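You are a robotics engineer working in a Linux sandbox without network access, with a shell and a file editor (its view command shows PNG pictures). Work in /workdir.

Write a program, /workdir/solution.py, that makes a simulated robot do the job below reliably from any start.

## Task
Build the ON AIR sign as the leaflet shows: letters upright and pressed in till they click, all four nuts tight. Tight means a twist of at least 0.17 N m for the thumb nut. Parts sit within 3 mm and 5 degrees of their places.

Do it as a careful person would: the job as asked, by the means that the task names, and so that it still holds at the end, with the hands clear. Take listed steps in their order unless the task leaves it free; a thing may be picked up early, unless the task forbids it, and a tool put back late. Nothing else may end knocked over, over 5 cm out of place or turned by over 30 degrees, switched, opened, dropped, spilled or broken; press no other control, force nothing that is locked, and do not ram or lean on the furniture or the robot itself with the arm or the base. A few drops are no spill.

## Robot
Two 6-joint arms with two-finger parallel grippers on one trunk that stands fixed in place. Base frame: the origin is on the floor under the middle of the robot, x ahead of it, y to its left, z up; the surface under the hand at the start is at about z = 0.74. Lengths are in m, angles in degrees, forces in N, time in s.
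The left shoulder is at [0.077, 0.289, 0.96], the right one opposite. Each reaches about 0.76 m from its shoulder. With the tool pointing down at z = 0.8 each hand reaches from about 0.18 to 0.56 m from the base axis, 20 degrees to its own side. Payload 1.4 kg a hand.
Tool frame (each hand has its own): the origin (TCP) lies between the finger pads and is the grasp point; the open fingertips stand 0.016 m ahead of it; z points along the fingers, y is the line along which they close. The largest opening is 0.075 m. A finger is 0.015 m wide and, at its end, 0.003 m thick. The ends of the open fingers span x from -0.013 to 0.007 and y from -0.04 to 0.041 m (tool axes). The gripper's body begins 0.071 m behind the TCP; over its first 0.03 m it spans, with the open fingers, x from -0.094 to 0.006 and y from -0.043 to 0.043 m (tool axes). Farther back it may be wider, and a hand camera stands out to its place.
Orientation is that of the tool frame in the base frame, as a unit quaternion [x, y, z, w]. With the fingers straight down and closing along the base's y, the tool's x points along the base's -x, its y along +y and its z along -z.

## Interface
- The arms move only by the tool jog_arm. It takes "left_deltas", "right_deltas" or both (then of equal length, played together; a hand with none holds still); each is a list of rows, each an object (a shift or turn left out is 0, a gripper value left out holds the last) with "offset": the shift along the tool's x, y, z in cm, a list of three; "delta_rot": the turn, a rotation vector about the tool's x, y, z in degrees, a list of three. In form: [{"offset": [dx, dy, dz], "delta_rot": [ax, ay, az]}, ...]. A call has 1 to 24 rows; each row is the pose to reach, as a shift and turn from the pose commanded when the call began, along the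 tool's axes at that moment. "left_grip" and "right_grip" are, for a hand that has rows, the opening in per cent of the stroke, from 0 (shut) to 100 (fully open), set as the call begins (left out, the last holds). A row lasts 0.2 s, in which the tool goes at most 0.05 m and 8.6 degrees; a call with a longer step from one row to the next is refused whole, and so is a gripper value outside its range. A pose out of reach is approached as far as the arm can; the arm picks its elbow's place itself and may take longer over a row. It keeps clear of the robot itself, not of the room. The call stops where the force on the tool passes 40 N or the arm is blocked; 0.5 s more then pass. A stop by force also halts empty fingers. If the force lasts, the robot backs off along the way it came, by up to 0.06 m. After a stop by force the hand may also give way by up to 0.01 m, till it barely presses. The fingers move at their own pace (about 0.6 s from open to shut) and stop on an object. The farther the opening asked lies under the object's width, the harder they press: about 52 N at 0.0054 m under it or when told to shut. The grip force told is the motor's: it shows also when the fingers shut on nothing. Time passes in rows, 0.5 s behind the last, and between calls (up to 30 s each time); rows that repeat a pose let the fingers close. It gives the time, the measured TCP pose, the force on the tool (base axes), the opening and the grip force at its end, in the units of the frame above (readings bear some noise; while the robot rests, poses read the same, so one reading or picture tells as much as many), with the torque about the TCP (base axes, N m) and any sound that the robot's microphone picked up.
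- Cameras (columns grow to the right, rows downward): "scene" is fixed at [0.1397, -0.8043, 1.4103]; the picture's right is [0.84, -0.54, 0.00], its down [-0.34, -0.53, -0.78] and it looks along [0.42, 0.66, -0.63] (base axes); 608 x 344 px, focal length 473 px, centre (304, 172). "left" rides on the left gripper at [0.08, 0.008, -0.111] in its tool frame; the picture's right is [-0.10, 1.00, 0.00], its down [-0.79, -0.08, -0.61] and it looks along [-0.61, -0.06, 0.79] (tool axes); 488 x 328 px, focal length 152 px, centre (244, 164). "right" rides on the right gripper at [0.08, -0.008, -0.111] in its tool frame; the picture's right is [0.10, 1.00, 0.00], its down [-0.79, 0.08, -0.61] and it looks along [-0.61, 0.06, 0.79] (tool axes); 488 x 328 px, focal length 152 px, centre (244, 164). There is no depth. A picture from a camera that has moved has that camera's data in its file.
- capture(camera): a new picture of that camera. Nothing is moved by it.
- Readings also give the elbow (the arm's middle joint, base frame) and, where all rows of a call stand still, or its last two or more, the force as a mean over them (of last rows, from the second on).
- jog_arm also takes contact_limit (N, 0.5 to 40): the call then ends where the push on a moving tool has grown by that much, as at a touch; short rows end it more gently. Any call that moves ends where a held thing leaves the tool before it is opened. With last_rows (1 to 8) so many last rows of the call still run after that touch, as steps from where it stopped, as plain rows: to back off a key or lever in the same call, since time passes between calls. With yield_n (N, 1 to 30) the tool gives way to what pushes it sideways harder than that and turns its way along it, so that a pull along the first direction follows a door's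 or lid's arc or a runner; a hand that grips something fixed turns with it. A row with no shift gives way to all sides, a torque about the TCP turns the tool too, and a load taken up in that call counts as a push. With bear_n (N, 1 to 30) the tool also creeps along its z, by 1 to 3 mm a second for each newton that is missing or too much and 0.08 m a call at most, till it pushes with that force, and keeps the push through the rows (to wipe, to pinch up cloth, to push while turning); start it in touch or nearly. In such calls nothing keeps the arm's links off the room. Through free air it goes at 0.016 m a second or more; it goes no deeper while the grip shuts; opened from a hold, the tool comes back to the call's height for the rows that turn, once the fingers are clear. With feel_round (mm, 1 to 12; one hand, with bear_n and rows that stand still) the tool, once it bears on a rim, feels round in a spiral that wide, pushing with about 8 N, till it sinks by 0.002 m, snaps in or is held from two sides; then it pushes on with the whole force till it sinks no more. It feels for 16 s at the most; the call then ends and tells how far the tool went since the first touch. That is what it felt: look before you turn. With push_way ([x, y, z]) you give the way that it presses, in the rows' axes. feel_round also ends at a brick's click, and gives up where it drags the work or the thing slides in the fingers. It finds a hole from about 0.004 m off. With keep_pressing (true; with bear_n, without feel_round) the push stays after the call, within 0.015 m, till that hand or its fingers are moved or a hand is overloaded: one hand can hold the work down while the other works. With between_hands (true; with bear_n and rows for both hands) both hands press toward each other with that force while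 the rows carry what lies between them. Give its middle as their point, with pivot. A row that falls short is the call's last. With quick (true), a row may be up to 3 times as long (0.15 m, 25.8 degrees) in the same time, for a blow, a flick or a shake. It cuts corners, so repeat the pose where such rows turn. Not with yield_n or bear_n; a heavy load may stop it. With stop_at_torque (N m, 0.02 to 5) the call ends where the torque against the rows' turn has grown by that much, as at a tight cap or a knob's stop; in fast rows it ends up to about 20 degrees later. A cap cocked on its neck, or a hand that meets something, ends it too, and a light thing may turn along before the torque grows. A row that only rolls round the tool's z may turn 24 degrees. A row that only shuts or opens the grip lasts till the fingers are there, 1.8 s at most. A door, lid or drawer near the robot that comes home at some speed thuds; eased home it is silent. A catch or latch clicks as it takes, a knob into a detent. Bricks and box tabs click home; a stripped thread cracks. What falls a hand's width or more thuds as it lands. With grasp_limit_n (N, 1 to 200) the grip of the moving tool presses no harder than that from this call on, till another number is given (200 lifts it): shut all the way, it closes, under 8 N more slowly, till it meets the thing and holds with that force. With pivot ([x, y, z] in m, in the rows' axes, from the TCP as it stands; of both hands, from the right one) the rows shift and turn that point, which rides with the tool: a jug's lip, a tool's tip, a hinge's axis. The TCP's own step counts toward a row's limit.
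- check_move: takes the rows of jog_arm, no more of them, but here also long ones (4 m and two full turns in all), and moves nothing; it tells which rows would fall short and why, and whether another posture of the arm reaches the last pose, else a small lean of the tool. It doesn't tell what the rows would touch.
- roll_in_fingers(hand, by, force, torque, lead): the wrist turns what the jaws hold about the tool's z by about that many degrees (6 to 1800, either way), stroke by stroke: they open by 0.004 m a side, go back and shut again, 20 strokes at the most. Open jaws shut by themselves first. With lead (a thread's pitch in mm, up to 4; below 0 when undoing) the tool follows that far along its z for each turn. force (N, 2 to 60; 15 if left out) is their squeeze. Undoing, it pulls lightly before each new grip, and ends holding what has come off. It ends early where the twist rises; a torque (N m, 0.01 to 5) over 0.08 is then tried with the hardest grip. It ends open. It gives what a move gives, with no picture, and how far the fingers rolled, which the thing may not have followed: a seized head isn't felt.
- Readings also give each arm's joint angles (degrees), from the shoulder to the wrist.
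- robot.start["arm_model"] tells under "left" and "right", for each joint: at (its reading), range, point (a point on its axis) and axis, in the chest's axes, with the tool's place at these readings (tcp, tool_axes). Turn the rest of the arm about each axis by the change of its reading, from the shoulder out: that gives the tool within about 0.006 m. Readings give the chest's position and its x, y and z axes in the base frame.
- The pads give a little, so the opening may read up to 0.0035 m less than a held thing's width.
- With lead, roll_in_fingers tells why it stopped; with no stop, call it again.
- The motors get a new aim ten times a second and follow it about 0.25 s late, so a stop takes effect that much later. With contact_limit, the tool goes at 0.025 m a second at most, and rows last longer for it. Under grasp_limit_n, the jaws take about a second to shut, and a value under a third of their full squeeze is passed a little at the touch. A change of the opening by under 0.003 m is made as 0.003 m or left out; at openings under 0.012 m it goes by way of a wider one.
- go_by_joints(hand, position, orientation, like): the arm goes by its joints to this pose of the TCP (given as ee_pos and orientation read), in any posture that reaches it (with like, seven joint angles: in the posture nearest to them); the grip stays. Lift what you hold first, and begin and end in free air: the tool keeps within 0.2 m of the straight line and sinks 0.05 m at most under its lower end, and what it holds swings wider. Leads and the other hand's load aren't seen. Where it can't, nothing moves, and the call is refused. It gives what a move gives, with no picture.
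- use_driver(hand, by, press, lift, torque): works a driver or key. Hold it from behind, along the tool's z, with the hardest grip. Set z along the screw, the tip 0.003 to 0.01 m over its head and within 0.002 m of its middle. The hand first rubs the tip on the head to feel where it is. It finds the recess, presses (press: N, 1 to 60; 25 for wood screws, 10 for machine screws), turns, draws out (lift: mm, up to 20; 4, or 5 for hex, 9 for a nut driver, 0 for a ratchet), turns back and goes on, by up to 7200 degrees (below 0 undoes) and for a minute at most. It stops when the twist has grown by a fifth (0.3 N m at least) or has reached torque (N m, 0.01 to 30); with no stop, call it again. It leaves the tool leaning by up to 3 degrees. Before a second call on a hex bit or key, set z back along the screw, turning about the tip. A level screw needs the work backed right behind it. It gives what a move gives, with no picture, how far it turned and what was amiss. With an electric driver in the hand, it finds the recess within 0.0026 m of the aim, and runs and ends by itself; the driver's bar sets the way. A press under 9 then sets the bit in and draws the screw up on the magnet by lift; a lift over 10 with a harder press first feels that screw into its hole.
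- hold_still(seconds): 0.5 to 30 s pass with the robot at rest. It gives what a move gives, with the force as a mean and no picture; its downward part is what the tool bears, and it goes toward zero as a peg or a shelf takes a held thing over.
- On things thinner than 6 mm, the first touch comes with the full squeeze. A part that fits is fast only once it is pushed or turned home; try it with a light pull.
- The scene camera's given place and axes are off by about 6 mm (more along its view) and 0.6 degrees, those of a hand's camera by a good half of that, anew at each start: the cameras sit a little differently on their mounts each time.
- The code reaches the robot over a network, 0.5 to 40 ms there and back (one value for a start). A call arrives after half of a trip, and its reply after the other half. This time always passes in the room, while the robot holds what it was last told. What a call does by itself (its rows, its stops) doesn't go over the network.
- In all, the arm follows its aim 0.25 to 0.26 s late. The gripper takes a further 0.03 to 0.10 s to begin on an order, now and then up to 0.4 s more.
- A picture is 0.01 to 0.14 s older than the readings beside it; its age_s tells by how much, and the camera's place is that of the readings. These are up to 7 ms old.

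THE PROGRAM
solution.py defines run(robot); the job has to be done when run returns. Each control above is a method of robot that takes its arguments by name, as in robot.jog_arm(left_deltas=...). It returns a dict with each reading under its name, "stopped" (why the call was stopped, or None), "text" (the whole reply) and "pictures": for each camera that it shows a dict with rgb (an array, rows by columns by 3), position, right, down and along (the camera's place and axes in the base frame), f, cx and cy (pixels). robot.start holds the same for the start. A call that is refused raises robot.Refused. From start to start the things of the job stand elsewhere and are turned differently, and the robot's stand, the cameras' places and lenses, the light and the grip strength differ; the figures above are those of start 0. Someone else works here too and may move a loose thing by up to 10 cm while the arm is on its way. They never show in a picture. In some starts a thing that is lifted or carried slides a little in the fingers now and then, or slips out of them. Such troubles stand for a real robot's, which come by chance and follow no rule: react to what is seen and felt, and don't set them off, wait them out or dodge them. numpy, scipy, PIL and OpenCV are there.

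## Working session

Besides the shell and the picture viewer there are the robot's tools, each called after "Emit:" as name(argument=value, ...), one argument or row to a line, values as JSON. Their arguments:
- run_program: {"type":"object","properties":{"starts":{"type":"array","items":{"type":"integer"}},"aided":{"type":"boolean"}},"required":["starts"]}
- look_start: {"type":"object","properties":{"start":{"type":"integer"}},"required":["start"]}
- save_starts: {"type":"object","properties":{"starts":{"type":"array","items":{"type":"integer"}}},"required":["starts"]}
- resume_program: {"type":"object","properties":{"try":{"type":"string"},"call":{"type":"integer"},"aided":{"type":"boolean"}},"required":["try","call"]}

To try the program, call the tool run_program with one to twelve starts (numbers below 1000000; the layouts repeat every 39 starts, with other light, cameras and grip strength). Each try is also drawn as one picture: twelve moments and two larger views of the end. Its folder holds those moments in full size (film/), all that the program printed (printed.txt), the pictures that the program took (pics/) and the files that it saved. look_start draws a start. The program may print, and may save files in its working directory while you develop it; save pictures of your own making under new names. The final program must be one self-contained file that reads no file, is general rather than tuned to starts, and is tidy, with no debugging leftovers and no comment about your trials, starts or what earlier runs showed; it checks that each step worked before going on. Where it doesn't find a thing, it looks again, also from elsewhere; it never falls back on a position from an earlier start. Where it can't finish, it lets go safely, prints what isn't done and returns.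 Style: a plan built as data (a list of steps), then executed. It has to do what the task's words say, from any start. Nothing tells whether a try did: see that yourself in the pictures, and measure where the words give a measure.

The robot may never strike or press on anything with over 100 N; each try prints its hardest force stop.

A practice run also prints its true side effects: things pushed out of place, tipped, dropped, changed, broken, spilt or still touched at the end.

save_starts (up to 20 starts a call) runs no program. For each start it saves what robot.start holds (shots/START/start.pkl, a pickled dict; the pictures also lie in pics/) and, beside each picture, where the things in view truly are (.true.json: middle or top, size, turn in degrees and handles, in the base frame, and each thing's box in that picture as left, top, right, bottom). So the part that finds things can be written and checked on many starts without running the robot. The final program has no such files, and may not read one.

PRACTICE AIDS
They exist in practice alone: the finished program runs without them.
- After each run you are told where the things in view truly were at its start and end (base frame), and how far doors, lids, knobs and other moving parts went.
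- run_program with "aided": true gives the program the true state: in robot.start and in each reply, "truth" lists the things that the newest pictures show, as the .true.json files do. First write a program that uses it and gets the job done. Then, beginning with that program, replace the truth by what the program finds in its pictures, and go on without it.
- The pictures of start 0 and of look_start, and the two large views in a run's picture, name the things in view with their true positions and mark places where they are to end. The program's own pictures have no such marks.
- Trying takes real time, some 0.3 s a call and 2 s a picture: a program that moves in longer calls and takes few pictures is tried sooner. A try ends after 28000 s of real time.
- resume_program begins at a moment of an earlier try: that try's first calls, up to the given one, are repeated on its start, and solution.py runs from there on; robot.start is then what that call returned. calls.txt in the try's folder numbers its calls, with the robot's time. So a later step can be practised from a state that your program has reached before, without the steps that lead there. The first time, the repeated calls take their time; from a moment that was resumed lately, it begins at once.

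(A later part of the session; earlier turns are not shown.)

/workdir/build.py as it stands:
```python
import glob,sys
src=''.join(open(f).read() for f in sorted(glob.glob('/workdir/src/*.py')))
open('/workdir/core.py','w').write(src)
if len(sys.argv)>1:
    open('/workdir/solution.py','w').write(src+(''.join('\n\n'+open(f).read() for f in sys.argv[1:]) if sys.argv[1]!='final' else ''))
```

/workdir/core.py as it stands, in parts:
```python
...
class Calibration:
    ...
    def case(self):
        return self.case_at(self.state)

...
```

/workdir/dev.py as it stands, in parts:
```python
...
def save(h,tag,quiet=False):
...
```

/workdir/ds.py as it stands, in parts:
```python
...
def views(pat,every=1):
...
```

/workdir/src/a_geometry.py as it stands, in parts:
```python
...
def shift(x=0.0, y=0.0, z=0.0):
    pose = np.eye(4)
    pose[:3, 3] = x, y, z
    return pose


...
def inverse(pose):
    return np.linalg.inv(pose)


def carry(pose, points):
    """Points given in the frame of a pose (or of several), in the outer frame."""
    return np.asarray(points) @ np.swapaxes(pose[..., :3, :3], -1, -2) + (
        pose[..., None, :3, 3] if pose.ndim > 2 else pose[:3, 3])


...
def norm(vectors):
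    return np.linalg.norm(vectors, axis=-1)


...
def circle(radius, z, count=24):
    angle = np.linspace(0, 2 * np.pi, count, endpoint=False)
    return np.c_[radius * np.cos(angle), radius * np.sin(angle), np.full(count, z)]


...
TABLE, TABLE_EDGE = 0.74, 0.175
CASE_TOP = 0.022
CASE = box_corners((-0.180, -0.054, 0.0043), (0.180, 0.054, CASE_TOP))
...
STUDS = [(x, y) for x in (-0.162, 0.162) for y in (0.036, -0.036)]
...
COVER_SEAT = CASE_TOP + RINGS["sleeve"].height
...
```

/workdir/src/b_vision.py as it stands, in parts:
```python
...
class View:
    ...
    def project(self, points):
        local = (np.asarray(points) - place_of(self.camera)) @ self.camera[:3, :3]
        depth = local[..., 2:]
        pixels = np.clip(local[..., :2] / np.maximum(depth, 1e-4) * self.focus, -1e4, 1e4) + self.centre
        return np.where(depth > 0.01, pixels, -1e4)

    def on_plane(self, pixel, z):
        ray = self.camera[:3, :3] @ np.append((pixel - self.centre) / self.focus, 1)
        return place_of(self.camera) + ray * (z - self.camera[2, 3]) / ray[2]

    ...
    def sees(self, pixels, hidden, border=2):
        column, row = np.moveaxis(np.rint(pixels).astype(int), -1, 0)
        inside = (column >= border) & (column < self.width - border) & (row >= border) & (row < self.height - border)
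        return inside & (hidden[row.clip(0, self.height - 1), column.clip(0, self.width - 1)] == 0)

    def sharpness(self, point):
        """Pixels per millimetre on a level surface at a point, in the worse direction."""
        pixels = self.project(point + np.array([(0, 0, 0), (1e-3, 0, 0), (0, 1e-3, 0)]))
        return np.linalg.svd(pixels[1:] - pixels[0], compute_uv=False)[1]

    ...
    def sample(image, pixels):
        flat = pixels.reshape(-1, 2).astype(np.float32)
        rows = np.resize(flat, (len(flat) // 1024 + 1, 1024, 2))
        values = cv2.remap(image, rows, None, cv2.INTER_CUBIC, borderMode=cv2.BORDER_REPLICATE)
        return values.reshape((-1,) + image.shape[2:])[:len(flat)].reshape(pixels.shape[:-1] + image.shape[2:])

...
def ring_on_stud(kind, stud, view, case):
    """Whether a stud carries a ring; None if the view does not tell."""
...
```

```bash
cd /workdir && cat src/g_cover.py src/h_steps.py src/i_nuts.py src/z_plan.py
```

```text
# ---------------------------------------------------------------------------------------------
# The cover: pinched by its top edge, leant on the far studs, let down on a finger, nudged home
# ---------------------------------------------------------------------------------------------

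COVER_BITE = 0.025
COVER_OPENING = 0.036
COVER_ON_STUDS = STUD_TOP + COVER_THICKNESS / 2
COVER_RIM = along(COVER[[1, 3, 7, 5, 1]], 0.02)[0]
HOLES = np.array([(x, y, -COVER_THICKNESS / 2) for x, y in STUDS])
LEANS, TILTS = np.array([0, 4, 8, 12, 16, 20, 25]), np.array([8, 12, 16, 20, 24, 28, 32])


def cover_holds():
    """Tool poses on the cover's top edge that keep the hand's body off it, and how much each strains the pinch."""
    poses, costs = [], []
    for x, slant, flip in itertools.product(np.arange(-0.12, 0.121, 0.02), range(-80, 81, 10), (0, 180)):
        pose = turn(Z, slant) @ turn(X, -90) @ turn(Z, flip)
        pose = shift(x, COVER[0, 1] + COVER_BITE - carry(pose, FINGER_FACE)[:, 1].max()) @ pose
        balls = carry(pose, HAND_BALLS[:, :3])
        if (norm((np.abs(balls) - COVER[-1]).clip(0)) - HAND_BALLS[:, 3]).min() > 0.004 and pose[1, 3] > COVER[0, 1] - 0.002:
            poses.append(pose)
            costs.append((x / 0.04) ** 2 + abs(slant) / 40)
    return np.array(poses), np.array(costs)


def facing(pose):
    """A pose, or its twin, with the y axis pointing away from the robot."""
    return pose @ turn(Z, 180 * (pose[0, 1] < 0))


def tipped_cover(stand, lean):
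    """The cover's pose (or poses) when its stand is tipped toward the robot."""
    return facing(stand) @ shift(y=STAND[0, 1]) @ turn(X, lean) @ shift(y=-STAND[0, 1]) @ COVER_IN_STAND


def leaning_cover(case, tilt):
    """The cover's pose (or poses) with its far holes over the far studs and its near edge raised."""
    far = STUDS[0][1]
    return facing(case) @ shift(0, far, STUD_TOP) @ turn(X, -tilt) @ shift(0, -far, COVER_THICKNESS / 2)


def letting_down(case, hold, tilt, steeper):
    """The tool's poses when, with open jaws, the lower finger has let the cover down flat, has sunk from
    under it, and has been drawn out while turning `steeper`."""
    flat, near = leaning_cover(case, 0), np.array([0, COVER[0, 1], COVER[0, 2]])
    edge = flat @ shift(*near) @ turn(X, -tilt)
    opened = shift(z=(STROKE - COVER_THICKNESS) / 2) @ shift(*-near) @ hold
    tip = shift(z=-0.008) @ edge @ shift(y=COVER_BITE)
    out = shift(*(-(COVER_BITE * np.cos(np.radians(tilt)) + 0.007) * flat[:3, 1])) @ tip @ turn(X, -steeper)
    return edge @ opened, shift(z=-0.008) @ edge @ opened, out @ shift(y=-COVER_BITE) @ opened


def cover_costs(hands, arm, tools, opening):
    return hands.costs(arm, tools, opening, "cover", (0.001, 0.012, 2.2))


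def laying_ways(hands, arm, holds):
    """For each hold, the cost of laying the cover with it, the tilt and how much steeper the hand leaves."""
    case, steepers = hands.bench.case, np.array([0, 12, 24, 36])
    lean = cover_costs(hands, arm, leaning_cover(case, TILTS)[:, None] @ holds, COVER_THICKNESS) + (TILTS[:, None] / 16) ** 3
    costs = np.full((len(TILTS), len(steepers), len(holds)), np.inf)
    for index, tilt in enumerate(TILTS):
        useful = np.isfinite(lean[index])
        if useful.any():
            ways = np.array([letting_down(case, holds[useful], tilt, steeper) for steeper in steepers])
            sunk, out = (cover_costs(hands, arm, tools, STROKE) for tools in (ways[0, 1], ways[:, 2]))
            costs[index][:, useful] = lean[index, useful] + 0.5 * (sunk + out) + steepers[:, None] / 24
    tilt, steeper = np.unravel_index(costs.reshape(-1, len(holds)).argmin(axis=0), costs.shape[:2])
    return costs.min(axis=(0, 1)), TILTS[tilt], steepers[steeper]


def taking_way(hands):
    """The arm that takes the cover, its hold, and how far it has to tip the stand to reach."""
    (holds, hold_costs), ways = cover_holds(), []
    for arm in hands.arms:
        pinched = tipped_cover(hands.bench.stand, LEANS)[:, None] @ holds
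        met = pinched.copy()
        met[..., :3, 3] = place_of(pinched[0])
        take = cover_costs(hands, arm, met, COVER_OPENING) + (LEANS[:, None] / 6) ** 1.5
        take += 0.5 * strain(arm.joints_for(shift(-0.006, 0, 0.025) @ met))
        useful = np.flatnonzero(np.isfinite(take.min(axis=0)))
        if len(useful):
            costs = take.min(axis=0)[useful] + hold_costs[useful] + laying_ways(hands, arm, holds[useful])[0]
            best = useful[costs.argmin()]
            ways.append((costs.min(), arm, holds[best], LEANS[take[:, best].argmin()]))
    cost, *way = min(ways, key=lambda way: way[0], default=[np.inf])
    if not np.isfinite(cost):
        raise Setback("the cover cannot be reached")
    return way


def see_cover(hands, arm, expected):
    """The pose of the cover, over the case or on it, in the case's frame. `expected` is in that frame too."""
    view, other = arm.picture(), hands.other(arm)
    hand = [carry(other.tool, shape) for shape in [on_finger(FINGER, sign, other.opening) for sign in (-1, 1)] + [GRIPPER_BODY]]
    fits = []
    for x, y in itertools.product((0, -0.012, 0.012, -0.024, 0.024), (0, -0.012, 0.012)):
        start = hands.bench.case @ expected @ shift(x, y)
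        fits.append(fit_cover(view, PANE, start, spread(0.008, (5, 2, 3)), hand, (8, 5, 3, 2, 1.5)))
        if fits[0].share() > 0.85:
            break
    fit = max(fits, key=lambda fit: fit.agreed.sum())
    if fit.agreed.sum() < 35 or fit.share() < 0.6:
        raise Setback("the cover is not seen where it should be")
    seen = inverse(view.tool) @ fit.pose
    case = hands.bench.see_case(arm, view, hand, fit.pose)
    return inverse(hands.bench.case if case is None else case) @ view.tool @ seen


def take_cover(hands):
    """Pinches the cover by its top edge and draws it out of its stand."""
    bench = hands.bench
    arm, hold, lean = taking_way(hands)
    pinched = tipped_cover(bench.stand, lean) @ hold
    met = frame(pinched[:3, :3], place_of(tipped_cover(bench.stand, 0) @ hold))
    above = arm.way_up(arm.joints_for(met), met[2, 3] + 0.04)
    hands.travel(arm, above[-1], COVER_OPENING)
    before = bench.stand
    if not bench.see_stand([hands.watch(carry(before @ COVER_IN_STAND, COVER_RIM), [hands.other(arm)]).picture()]):
        raise Setback("the cover is not where it was")
    if flat_gap(before, bench.stand) > 0.008:
        raise Setback("the cover has been moved")
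    hands.rest(hands.other(arm))
    arm.follow(above[::-1])
    arm.follow(arm.line(pinched), opening=0, rest=3, grasp_limit_n=200)
    if not 0.001 < arm.opening < 0.008:
        raise Setback("the cover is not in the fingers")
    arm.load, bench.cover_in_stand = Load("cover", inverse(hold), COVER_THICKNESS), False
    arm.rise(0.035)
    return arm


def lay_cover(hands, arm):
    """Leans the held cover on the far studs, opens the jaws to let it down, and draws the lower finger out."""
    bench, watcher = hands.bench, hands.other(arm)

    def way():
        hold = inverse(arm.load.pose)
        cost, tilt, steeper = (value[0] for value in laying_ways(hands, arm, hold[None]))
        if not np.isfinite(cost):
            raise Setback("the cover cannot be laid so")
        return leaning_cover(bench.case, tilt) @ hold, letting_down(bench.case, hold, tilt, steeper)

    hands.travel(arm, arm.joints_for(shift(z=0.022) @ way()[0]))
    hands.watch(carry(arm.tool @ arm.load.pose, COVER_RIM), [watcher])
    for height, tolerance in ((0.012, 0.004), (0.005, 0.0015)):
        cover = see_cover(hands, watcher, inverse(bench.case) @ arm.tool @ arm.load.pose)
        arm.load.pose = inverse(arm.tool) @ bench.case @ cover
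        leaning, (flat, sunk, out) = way()
        Descent(arm, shift(z=height) @ leaning, carry(arm.load.pose, HOLES)).alight((tolerance, 0.003))
    hands.rest(watcher)
    arm.glide(shift(z=-0.002) @ leaning)
    for share, pose in zip((1 / 3, 2 / 3, 1), between(leaning, flat, 3)):
        arm.glide(pose, opening=COVER_THICKNESS + share * (STROKE - COVER_THICKNESS))
    arm.load, bench.cover = None, shift(z=COVER_ON_STUDS)
    arm.glide(sunk)
    arm.glide(out)
    arm.rise(0.05)


def hole_errors(cover):
    """For a cover's pose in the case's frame, the way from each hole to its seat on a stud."""
    return HOLES * (1, 1, 0) + (0, 0, COVER_SEAT) - carry(cover, HOLES)


def nudge_cover(hands, holes, way, beyond):
    """Pushes the cover's edge with the side of the fingertips, one way along an axis of the case, until
    some of its holes have dropped or gone a little beyond their studs."""
    bench, depth = hands.bench, 0.008
    edge = carry(bench.case @ bench.cover, np.where(way, -way * COVER[-1], HOLES[holes].mean(axis=0) * (0.9, 0.9, -1)))
    ahead = bench.case[:3, :3] @ way
    tips = carry(PRESSES, np.vstack([on_finger(FINGER_BALLS[:, :3], sign, 0) for sign in (-1, 1)]))
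    tools = PRESSES.copy()
    tools[:, :3, 3] += edge - (0, 0, depth) - np.outer(np.where(tips[..., 2] < depth + 0.002, tips @ ahead, -1).max(axis=1) + 0.009, ahead)
    costs = [hands.press_costs(arm, tools) + PRESS_TILTS / 15 for arm in hands.arms]
    arm, tool = hands.cheapest(costs, tools, "the cover's edge cannot be reached")
    hands.travel(arm, hands.hover(arm, tool, 0.03), 0.0)
    watcher = hands.watch(carry(bench.case @ bench.cover, COVER_RIM), [hands.other(arm)])
    arm.glide(tool)
    arm.glide(shift(*(0.004 * ahead)) @ tool)
    per_metre = (arm.joints_for(shift(*(0.01 * ahead)) @ tool) - arm.joints_for(tool)) / 0.01
    for _ in range(16):
        bench.cover = see_cover(hands, watcher, bench.cover)
        errors = hole_errors(bench.cover)[holes].mean(axis=0)
        left = errors @ way + beyond
        if left < 0.0004 or errors[2] > -0.005 or place_of(arm.tool - tool) @ ahead > 0.035:
            break
        arm.send([arm.joints + arm.lead + per_metre * np.clip(0.6 * left, 0.001, 0.005)])
    arm.glide(shift(*(-0.004 * ahead)) @ arm.tool)
    arm.follow(arm.way_up(arm.joints, tool[2, 3] + 0.03))
    bench.cover = see_cover(hands, watcher, bench.cover)
    hands.rest(watcher)


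def seat_cover(hands):
    """Nudges the cover wherever it still lies on a stud, until its holes have dropped over all four."""
    bench = hands.bench
    for arm in hands.arms:
        hands.rest(arm)
    bench.cover = see_cover(hands, hands.watch(carry(bench.case @ bench.cover, COVER_RIM), hands.arms), bench.cover)
    for _ in range(14):
        errors = hole_errors(bench.cover)
        if np.abs(errors).max() < 0.004:
            return
        raised = errors[:, 2] < errors[:, 2].min() + 0.006
        ends = [raised & (side * HOLES[:, 0] > 0) for side in (-1, 1)]
        choices = [(raised, X)] + [(end, Y) for end in ends if end.any()]
        holes, axis = max(choices, key=lambda choice: abs(errors[choice[0], choice[1]].mean()))
        error = errors[holes, axis].mean()
        nudge_cover(hands, holes, np.sign(error) * np.eye(3)[axis], 0.001 * (abs(error) < 0.001))
    raise Setback("the cover does not drop over the studs")


def fit_cover_on_studs(hands):
    """Brings the cover from wherever it is to its seat on the sleeves."""
    if hands.bench.cover_in_stand:
        take_cover(hands)
    for arm in hands.arms:
        if arm.load:
            lay_cover(hands, arm)
    seat_cover(hands)


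# ---------------------------------------------------------------------------------------------
# The steps of the leaflet
# ---------------------------------------------------------------------------------------------

def press_letter(hands, seat):
    """Presses the shut fingertips on the middle of a tile, harder and harder, until it clicks."""
    top = shift(z=TUBE_HEIGHT + TUBE_WIDTH / 2) @ seat
    point = place_of(hands.bench.case @ top)
    costs = [hands.press_costs(arm, shift(*point) @ PRESSES) + PRESS_TILTS / 8 + 20 * norm(point - foot_of(arm.side)) for arm in hands.arms]
    arm, press = hands.cheapest(costs, PRESSES, "the tile cannot be reached")
    hands.travel(arm, hands.hover(arm, shift(*point) @ press, 0.02), 0.0)
    point = place_of(hands.look(arm)[1] @ top)
    Descent(arm, shift(*point) @ press).touch(0.0025)
    start = arm.joints
    for force in range(10, 43, 4):
        if hands.clicked or not arm.send([start + arm.give_under(np.array([0, 0, -force]), point)], rest=2):
            break
    arm.send([start])
    arm.rise(0.03)


def fit_letter(hands, letter):
    """Sets a tile into its pocket and presses it until it clicks."""
    bench, seat = hands.bench, shift(POCKETS[letter], 0, POCKET_FLOOR)
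    if not hands.clicked:
        arm, twin = hands.fetch(letter, seat)
        hands.lower(arm, twin, CASE_TOP - POCKET_FLOOR)
        hands.release(arm)
    if not hands.clicked:
        press_letter(hands, seat)
    if not hands.clicked:
        raise Setback(f"the {letter} has not clicked")
    bench.loose = [part for part in bench.loose if part.kind != letter]
    bench.fitted.append(Part(letter, seat))
    for arm in hands.arms:
        arm.heard_click = False


def fit_sleeve(hands, stud):
    """Slides a sleeve down a stud, unless one is there already."""
    if hands.bench.fitted_at("sleeve", shift(*STUDS[stud])):
        return
    arm, seat = hands.fetch("sleeve", shift(*STUDS[stud], CASE_TOP))
    hands.lower(arm, seat, STUD_TOP - CASE_TOP)
    arm.glide(shift(z=TABLE + CASE_TOP + 0.002 - (arm.tool @ arm.load.pose)[2, 3]) @ arm.tool)
    hands.release(arm)
    if ring_on_stud("sleeve", stud, *hands.look(arm)) is False:
        raise Setback("the sleeve is not on its stud")
    hands.bench.fitted.append(Part("sleeve", seat))


# ---------------------------------------------------------------------------------------------
# The thumb nuts: set on a stud's plain tip, run down stroke by stroke, then twisted tight
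# ---------------------------------------------------------------------------------------------

STROKE_STEP = 7.2
TURNING_OPENING = 2 * RINGS["nut"].radius + 0.012
FREE_TURN = 360 * (THREAD_START - NUT_SEAT) / THREAD_PITCH
RUNNING_GRIP = 20
SNUG, TIGHT = 0.12, 0.28


def turning_way(hands, nut):
    """The arm that can best turn a nut on its stud, and its tool's poses along one stroke in the case's frame."""
    yaws, ways = np.arange(180, -180, -STROKE_STEP), []
    for arm, hold in itertools.product(hands.arms, holds_of("nut")):
        tools = nut.pose @ shift(z=-hold.lift) @ turn(Z, yaws) @ hold.pose
        costs = hands.costs(arm, hands.bench.case @ tools, TURNING_OPENING, nut, (0.002, 0.005, 1))
        for steps in range(4, 21, 2):
            spans = (np.arange(len(yaws))[:, None] + np.arange(steps + 1)) % len(yaws)
            worst = costs[spans].max(axis=1)
            ways.append((worst.min() + len(yaws) / steps + abs(hold.pitch) / 5, arm, tools[spans[worst.argmin()]]))
    cost, *way = min(ways, key=lambda way: way[0])
    if not np.isfinite(cost):
        raise Setback("the nut cannot be turned where it is")
    return way


def turn_stroke(arm, tools, twists, by_feel):
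    """Turns the gripped nut along a stroke, by feel in short steps if it may seat, and notes the twists
    on it. Returns the number of steps that were made."""
    path, made = arm.joints_for(shift(z=-0.0007) @ tools[1:]), 0
    while made < len(path) and (not made or twists[-1] < TIGHT):
        ahead = path[made:made + (len(path) if not by_feel else 2 if max(twists) < SNUG else 1)]
        if not arm.follow(ahead, rest=1 + by_feel):
            raise Setback("the fingers were stopped while turning the nut")
        made += len(ahead)
        twists.append(arm.twist)
    return made


def tighten_nut(hands, nut, free_turn):
    """Turns a nut, after `free_turn` degrees by feel, until it has twice borne the twist that makes it tight."""
    arm, stroke = turning_way(hands, nut)
    hands.travel(arm, hands.hover(arm, hands.bench.case @ stroke[0], 0.025), TURNING_OPENING)
    tools, turned, twists, firm = hands.look(arm)[1] @ stroke, 0.0, [0.0], 0
    arm.glide(tools[0])
    while turned < 1.5 * FREE_TURN:
        if (arm.miss(tools[0]) > 0.003).any() and not Descent(arm, tools[0]).alight((0.002, 0.002)):
            raise Setback("the fingers do not come round the nut")
        by_feel = turned + STROKE_STEP * len(tools) > free_turn or max(twists) > SNUG
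        arm.grip(0, 200 if by_feel else RUNNING_GRIP)
        if abs(arm.opening - 2 * RINGS["nut"].radius) > 0.005:
            hands.bench.fitted.remove(nut)
            raise Setback("there is no nut between the fingers")
        made = turn_stroke(arm, tools, twists, by_feel)
        turned += STROKE_STEP * made
        firm = firm + 1 if twists[-1] >= TIGHT else 0
        arm.grip(TURNING_OPENING)
        if firm == 2:
            return arm.rise(0.03)
        arm.follow(arm.joints_for(tools[made - 1::-1]))
    raise Setback("the nut does not get tight")


def fit_nut(hands, stud):
    """Sets a nut on a stud, unless one is there already, and tightens it."""
    seat = shift(*STUDS[stud], THREAD_START)
    nut, free_turn = hands.bench.fitted_at("nut", seat), 0.0
    if nut is None:
        arm, seat = hands.fetch("nut", seat)
        hands.lower(arm, seat, STUD_TOP - THREAD_START)
        hands.release(arm)
        nut, free_turn = Part("nut", seat), 0.95 * FREE_TURN
        hands.bench.fitted.append(nut)
    tighten_nut(hands, nut, free_turn)


# ---------------------------------------------------------------------------------------------
# The plan, in the order of the leaflet
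# ---------------------------------------------------------------------------------------------

@dataclass(frozen=True)
class Step:
    title: str
    action: object
    arguments: tuple = ()


PLAN = ([Step("find the case and the parts", Hands.survey)] +
        [Step(f"press in the letter {letter}", fit_letter, (letter,)) for letter in POCKETS] +
        [Step(f"put a sleeve on stud {stud + 1}", fit_sleeve, (stud,)) for stud in range(len(STUDS))] +
        [Step("lay the cover over the studs", fit_cover_on_studs)] +
        [Step(f"tighten a nut on stud {stud + 1}", fit_nut, (stud,)) for stud in range(len(STUDS))])
TRIES = 8


def carry_out(hands, step):
    """Tries a step, and after each setback frees the hands and looks round again. Tells whether it was done."""
    for attempt in range(TRIES):
        try:
            if attempt:
                hands.recover()
            step.action(hands, *step.arguments)
            return True
        except (Setback, hands.robot.Refused) as setback:
            print(f"Setback ({step.title}): {setback}")
    return False


def run(robot):
    hands, left = Hands(robot), list(PLAN)
    while left and carry_out(hands, left[0]):
        left.pop(0)
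    try:
        hands.withdraw()
    except (Setback, robot.Refused) as setback:
        print(f"The hands are not back at rest: {setback}")
    print("Not done: " + "; ".join(step.title for step in left) if left else "The sign is built.")
```

```bash
cd /workdir && cat z29.py ds.py rp.py pic.py st.sh sl.sh ed.py; ls runs | tail -30
```

```text
from ds import *
R={}
for run,k,h,arm,v,T in views('054_*'):
    if h.step==0 or arm.load: continue
    kind='sleeve' if h.step<10 else 'nut' if h.step>10 else None
    if not kind: continue
    for i,xy in enumerate(STUDS):
        height,image=(CASE_TOP,v.grey) if kind=='sleeve' else (NUT_SEAT+.013,v.colour(BRASS))
        if ring_on_stud(kind,i,v,h.bench.case) is None: continue
        P=carry(h.bench.case@shift(*xy),circle(.0065,height));px=v.project(P);px=px[v.sees(px,v.gripper)]
        R.setdefault((kind,any(n==kind and norm((p-P.mean(0))[:2])<.012 for n,p,t in T)),[]).append(np.median(v.sample(image,px)))
for k,x in R.items(): print(k,len(x),np.round(np.percentile(x,[0,1,5,25,50,75,95,99,100]),2))
"""dataset of views with the truth in the program's frame: for run,k,h,arm,view,T in views(pattern)"""
from rp import *
import os
NAMES=dict(zip('ONAIR',['red','orange','yellow','green','blue']))|{'sleeve':'spacer','nut':'thumb'}
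from lay import layout
def views(pat,every=1):
    for R in sorted(sum([glob.glob('runs/'+p) for p in pat.split()],[])):
        run=R.split('/')[1];ks=sorted(int(os.path.basename(f)[:-4]) for f in glob.glob(R+'/ck/[0-9]*.pkl'))
        if not os.path.exists(R+'/ck/s1.pkl'): continue
        h1=state(run,'s1');c=layout(int(run.split('start')[1])%39)['sign case'][0];C=shift(*c['centre'][:2],TABLE)@turn(Z,c['yaw'])
        G=h1.bench.case@turn(Z,180*(abs(wrapped(yaw_of(h1.bench.case)-c['yaw']))>90))@inverse(C)
        for k in ks[::every]:
            h,arm,v=look(run,k)
            if not getattr(h,'truth',None): continue
            if h.step==0:
                h.bench=h1.bench;a=h1.arms[h.arms.index(arm)];v=View(dict(h.meta,rgb=v.raw),a.true_pose(v.joints,slack=v.slack)@a.mount,a.true_pose(v.joints,slack=v.slack),v.opening,v.joints,v.slack)
            T=[(kind,carry(G,[*t['centre'][:2],t['foot_top_z'][0]]),t['tilt']) for t in h.truth for kind,n in NAMES.items() if t['name'].startswith(n)]
            yield run,k,h,arm,v,T
"""replay: h,arm,view=look(run,k)"""
import pickle,glob,core,dbg,numpy as np,cv2
from core import *
from PIL import Image
class U(pickle.Unpickler):
    def persistent_load(s,n): return getattr(core,n)
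def state(run,tag): return U(open(f'/workdir/runs/{run}/ck/{tag}.pkl','rb')).load()[1]
def look(run,k):
    h=state(run,k);f=[x for x in sorted(glob.glob(f'/workdir/runs/{run}/pics/*.png'),key=lambda x:int(x.split('/')[-1].split('_')[0])) if '/000_' not in x][k-1-len(glob.glob(f'/workdir/runs/{run}/ck/[0-9]*.pkl'))]
    arm=h.arms[h.cam=='right'];p=dict(h.meta,rgb=np.array(Image.open(f).convert('RGB')))
    v=View(p,arm.tool@arm.mount,arm.tool,arm.opening,arm.joints,arm.slack);v.raw=p["rgb"]
    return h,arm,v
def mm(T):
    s=as_step(T);return np.r_[1000*s[:3],s[3:]]
"""pic.py run k1 k2 ... -> v/a.png"""
import sys,glob,mont
run=sys.argv[1];fs=[x for x in sorted(glob.glob(f'/workdir/runs/{run}/pics/*.png'),key=lambda x:int(x.split('/')[-1].split('_')[0])) if '/000_' not in x]
fs=fs[-len(glob.glob(f'/workdir/runs/{run}/ck/[0-9]*.pkl')):]
ks=[int(k) for k in sys.argv[2:] if ',' not in k];crop=[tuple(map(int,k.split(','))) for k in sys.argv[2:] if ',' in k]
mont.mont([fs[k-1 if k>0 else k] for k in ks],'/workdir/v/a.png',2 if len(ks)<=4 else 3,(1.3 if len(ks)<=4 else 1) if not crop else 440/(crop[0][2]-crop[0][0]),crop[0] if crop else None)
#!/bin/bash
# st.sh N : step summary of the last N runs
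for R in $(ls -d runs/* | tail -${1:-1}); do echo "## $R $(stat -c %y $R/solution.py | cut -c12-16)..$(stat -c %y $R/log.txt | cut -c12-16)"; grep "=====\|SETBACK\|DRAG_WAY\|COVERWAY\|SEE_STRAYS \[(\|TURNING\|Error\|stopped\|thud\|crack" $R/log.txt | sed 's/=====STEP \([0-9]*\) .*/[\1]/; s/ [0-9.]* jog_.*stopped/ stopped/; s/; the commanded.*//; s/carry_out //g; s/ g / /g; s/run //g; s/([0-9.]*s)//; s/array//g; s/SETBACK/!/; s/ in row [0-9]*//' | tr -s ' ' | cut -c1-170 | tr '\n' ' '; echo; done
#!/bin/bash
# sl.sh run from to : log between two calls
R=runs/$1; [ -d $R ] || R=$(ls -d runs/$1* | tail -1)
awk -v a=$2 -v b=$3 '/^  #/{n=substr($1,2)+0} n>=a&&n<=b' $R/log.txt | sed "s/{'grasp_limit_n': \([0-9]*\), '[a-z]*_grip': \([0-9]*\)[^}]*}/G\1,\2/; s/ jog_//; s/; the commanded.*//; s/carry_out //g; s/ T [-0-9.]*//; s/([0-9.]*s)//" | tr -s ' ' | awk '/capture/{printf "(pic %s) ",$3;next}{print}' | cut -c1-${4:-200}
def sub(f,a,b,n=1):
    f='/workdir/src/'+f if '/' not in f else f
    s=open(f).read();assert a in s,(f,a);assert n==0 or s.count(a)==1,(f,a,s.count(a));open(f,'w').write(s.replace(a,b))
041_start4
042_start4
043_start4
044_start4
045_start4
046_start4
047_start4
048_start4
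049_start4
050_start4
051_start4
052_start2
052_start21
052_start3
052_start6
053_start2
053_start21
053_start3
054_start2
054_start21
054_start3
054_start5
054_start6
054_start7
054_start8
054_start9
055_start9
056_start48
056_start9
057_start9
```

```bash
cd /workdir && cat > z30.py <<'EOF'
from ds import *
import random
C={True:[],False:[]}
for run,k,h,arm,v,T in views('054_*'):
    if h.step==0 or arm.load or h.step>=10: continue
    for i,xy in enumerate(STUDS):
        if ring_on_stud('sleeve',i,v,h.bench.case) is None: continue
        P=carry(h.bench.case@shift(*xy),circle(.0065,CASE_TOP));px=v.project(P)
        c=v.project(carry(h.bench.case@shift(*xy),(0,0,0.035)))
        im=cv2.getRectSubPix(v.raw,(48,48),tuple(map(float,c)));im=cv2.resize(im,None,fx=3,fy=3,interpolation=cv2.INTER_CUBIC)
        tr=any(n=='sleeve' and norm((p-P.mean(0))[:2])<.012 for n,p,t in T)
        cv2.putText(im,f'{run[9:]},{k} {v.sharpness(P[0]):.2f}',(2,12),0,0.4,(255,255,0),1)
        C[tr].append(im)
random.seed(0)
rows=[]
for tr in (True,False):
    random.shuffle(C[tr]);L=C[tr][:(32 if tr else 16)]
    L+= [0*L[0]]*(-len(L)%8)
    rows+=[np.hstack(L[i:i+8]) for i in range(0,len(L),8)]
Image.fromarray(np.vstack(rows)).save('v/a.png');print({k:len(x) for k,x in C.items()})
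EOF
python3 build.py && python3 z30.py
```

```text
{True: 97, False: 337}
```

View /workdir/v/a.png

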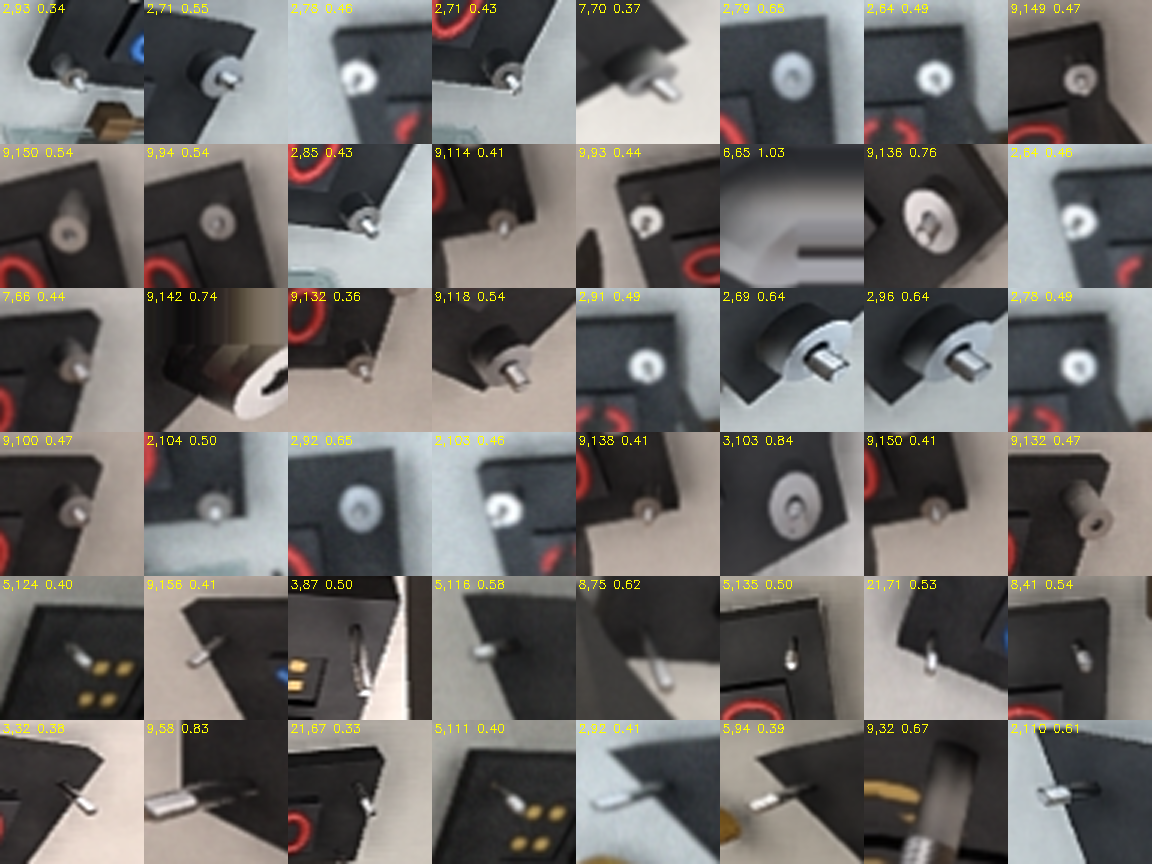

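```bash
cd /workdir && cat > z31.py <<'EOF'
from ds import *
import pickle
R=[]
for run,k,h,arm,v,T in views('054_*'):
    if h.step==0 or arm.load or h.step>=10: continue
    case=h.bench.case
    for i,xy in enumerate(STUDS):
        P=carry(case@shift(*xy),circle(.0065,COVER_SEAT));px=v.project(P)
        if v.sharpness(P[0])<0.3 or px.min()<-1000: continue
        B=carry(inverse(case),np.array([v.on_plane(p,TABLE+CASE_TOP) for p in px]))
        ok=v.sees(px,v.gripper)&(np.abs(B[:,:2])<CASE[-1,:2]-0.001).all(1)
        Q=carry(case@shift(*xy),circle(.014,CASE_TOP));qx=v.project(Q);qo=v.sees(qx,v.gripper)
        if ok.sum()<4 or qo.sum()<8: continue
        tr=sum(n=='sleeve' and norm((p-P.mean(0))[:2])<.012 for n,p,t in T)
        R.append((run,k,i,tr,ok.sum(),v.sharpness(P[0]),np.median(v.sample(v.grey,px[ok])),np.percentile(v.sample(v.grey,qx[qo]),35),np.percentile(v.sample(v.grey,px[ok]),25)))
pickle.dump(R,open('R.pkl','wb'))
for tr in (0,1,2):
  for lo,hi in((4,11),(12,24)):
    A=np.array([r[4:] for r in R if r[3]==tr and lo<=r[4]<=hi])
    if len(A): 
        print(tr,lo,len(A),'med-case',np.round(np.percentile(A[:,2]-A[:,3],[0,1,5,25,50,75,95,99,100]),2),'q25-case',np.round(np.percentile(A[:,4]-A[:,3],[0,1,5,25,50,75,95,99,100]),2))
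EOF
python3 z31.py
```

```text
0 4 60 med-case [-0.11 -0.08 -0.05 -0.01  0.03  0.09  0.21  0.25  0.28] q25-case [-0.12 -0.1  -0.08 -0.04 -0.01  0.03  0.07  0.1   0.13]
0 12 249 med-case [-0.1  -0.05 -0.03 -0.02 -0.    0.02  0.05  0.12  0.22] q25-case [-0.15 -0.1  -0.06 -0.04 -0.02 -0.01  0.02  0.03  0.09]
1 4 20 med-case [0.23 0.23 0.24 0.37 0.46 0.52 0.76 0.76 0.76] q25-case [0.14 0.15 0.19 0.22 0.38 0.46 0.61 0.71 0.73]
1 12 72 med-case [0.31 0.32 0.34 0.38 0.43 0.63 0.84 1.01 1.09] q25-case [0.26 0.27 0.29 0.35 0.39 0.58 0.81 0.97 1.07]
2 4 4 med-case [-0.07 -0.07 -0.07 -0.07 -0.06 -0.03  0.02  0.03  0.03] q25-case [-0.07 -0.07 -0.07 -0.07 -0.07 -0.06 -0.06 -0.06 -0.06]
2 12 12 med-case [0.25 0.25 0.27 0.31 0.35 0.43 0.44 0.45 0.45] q25-case [0.07 0.07 0.07 0.1  0.12 0.23 0.32 0.34 0.34]
```

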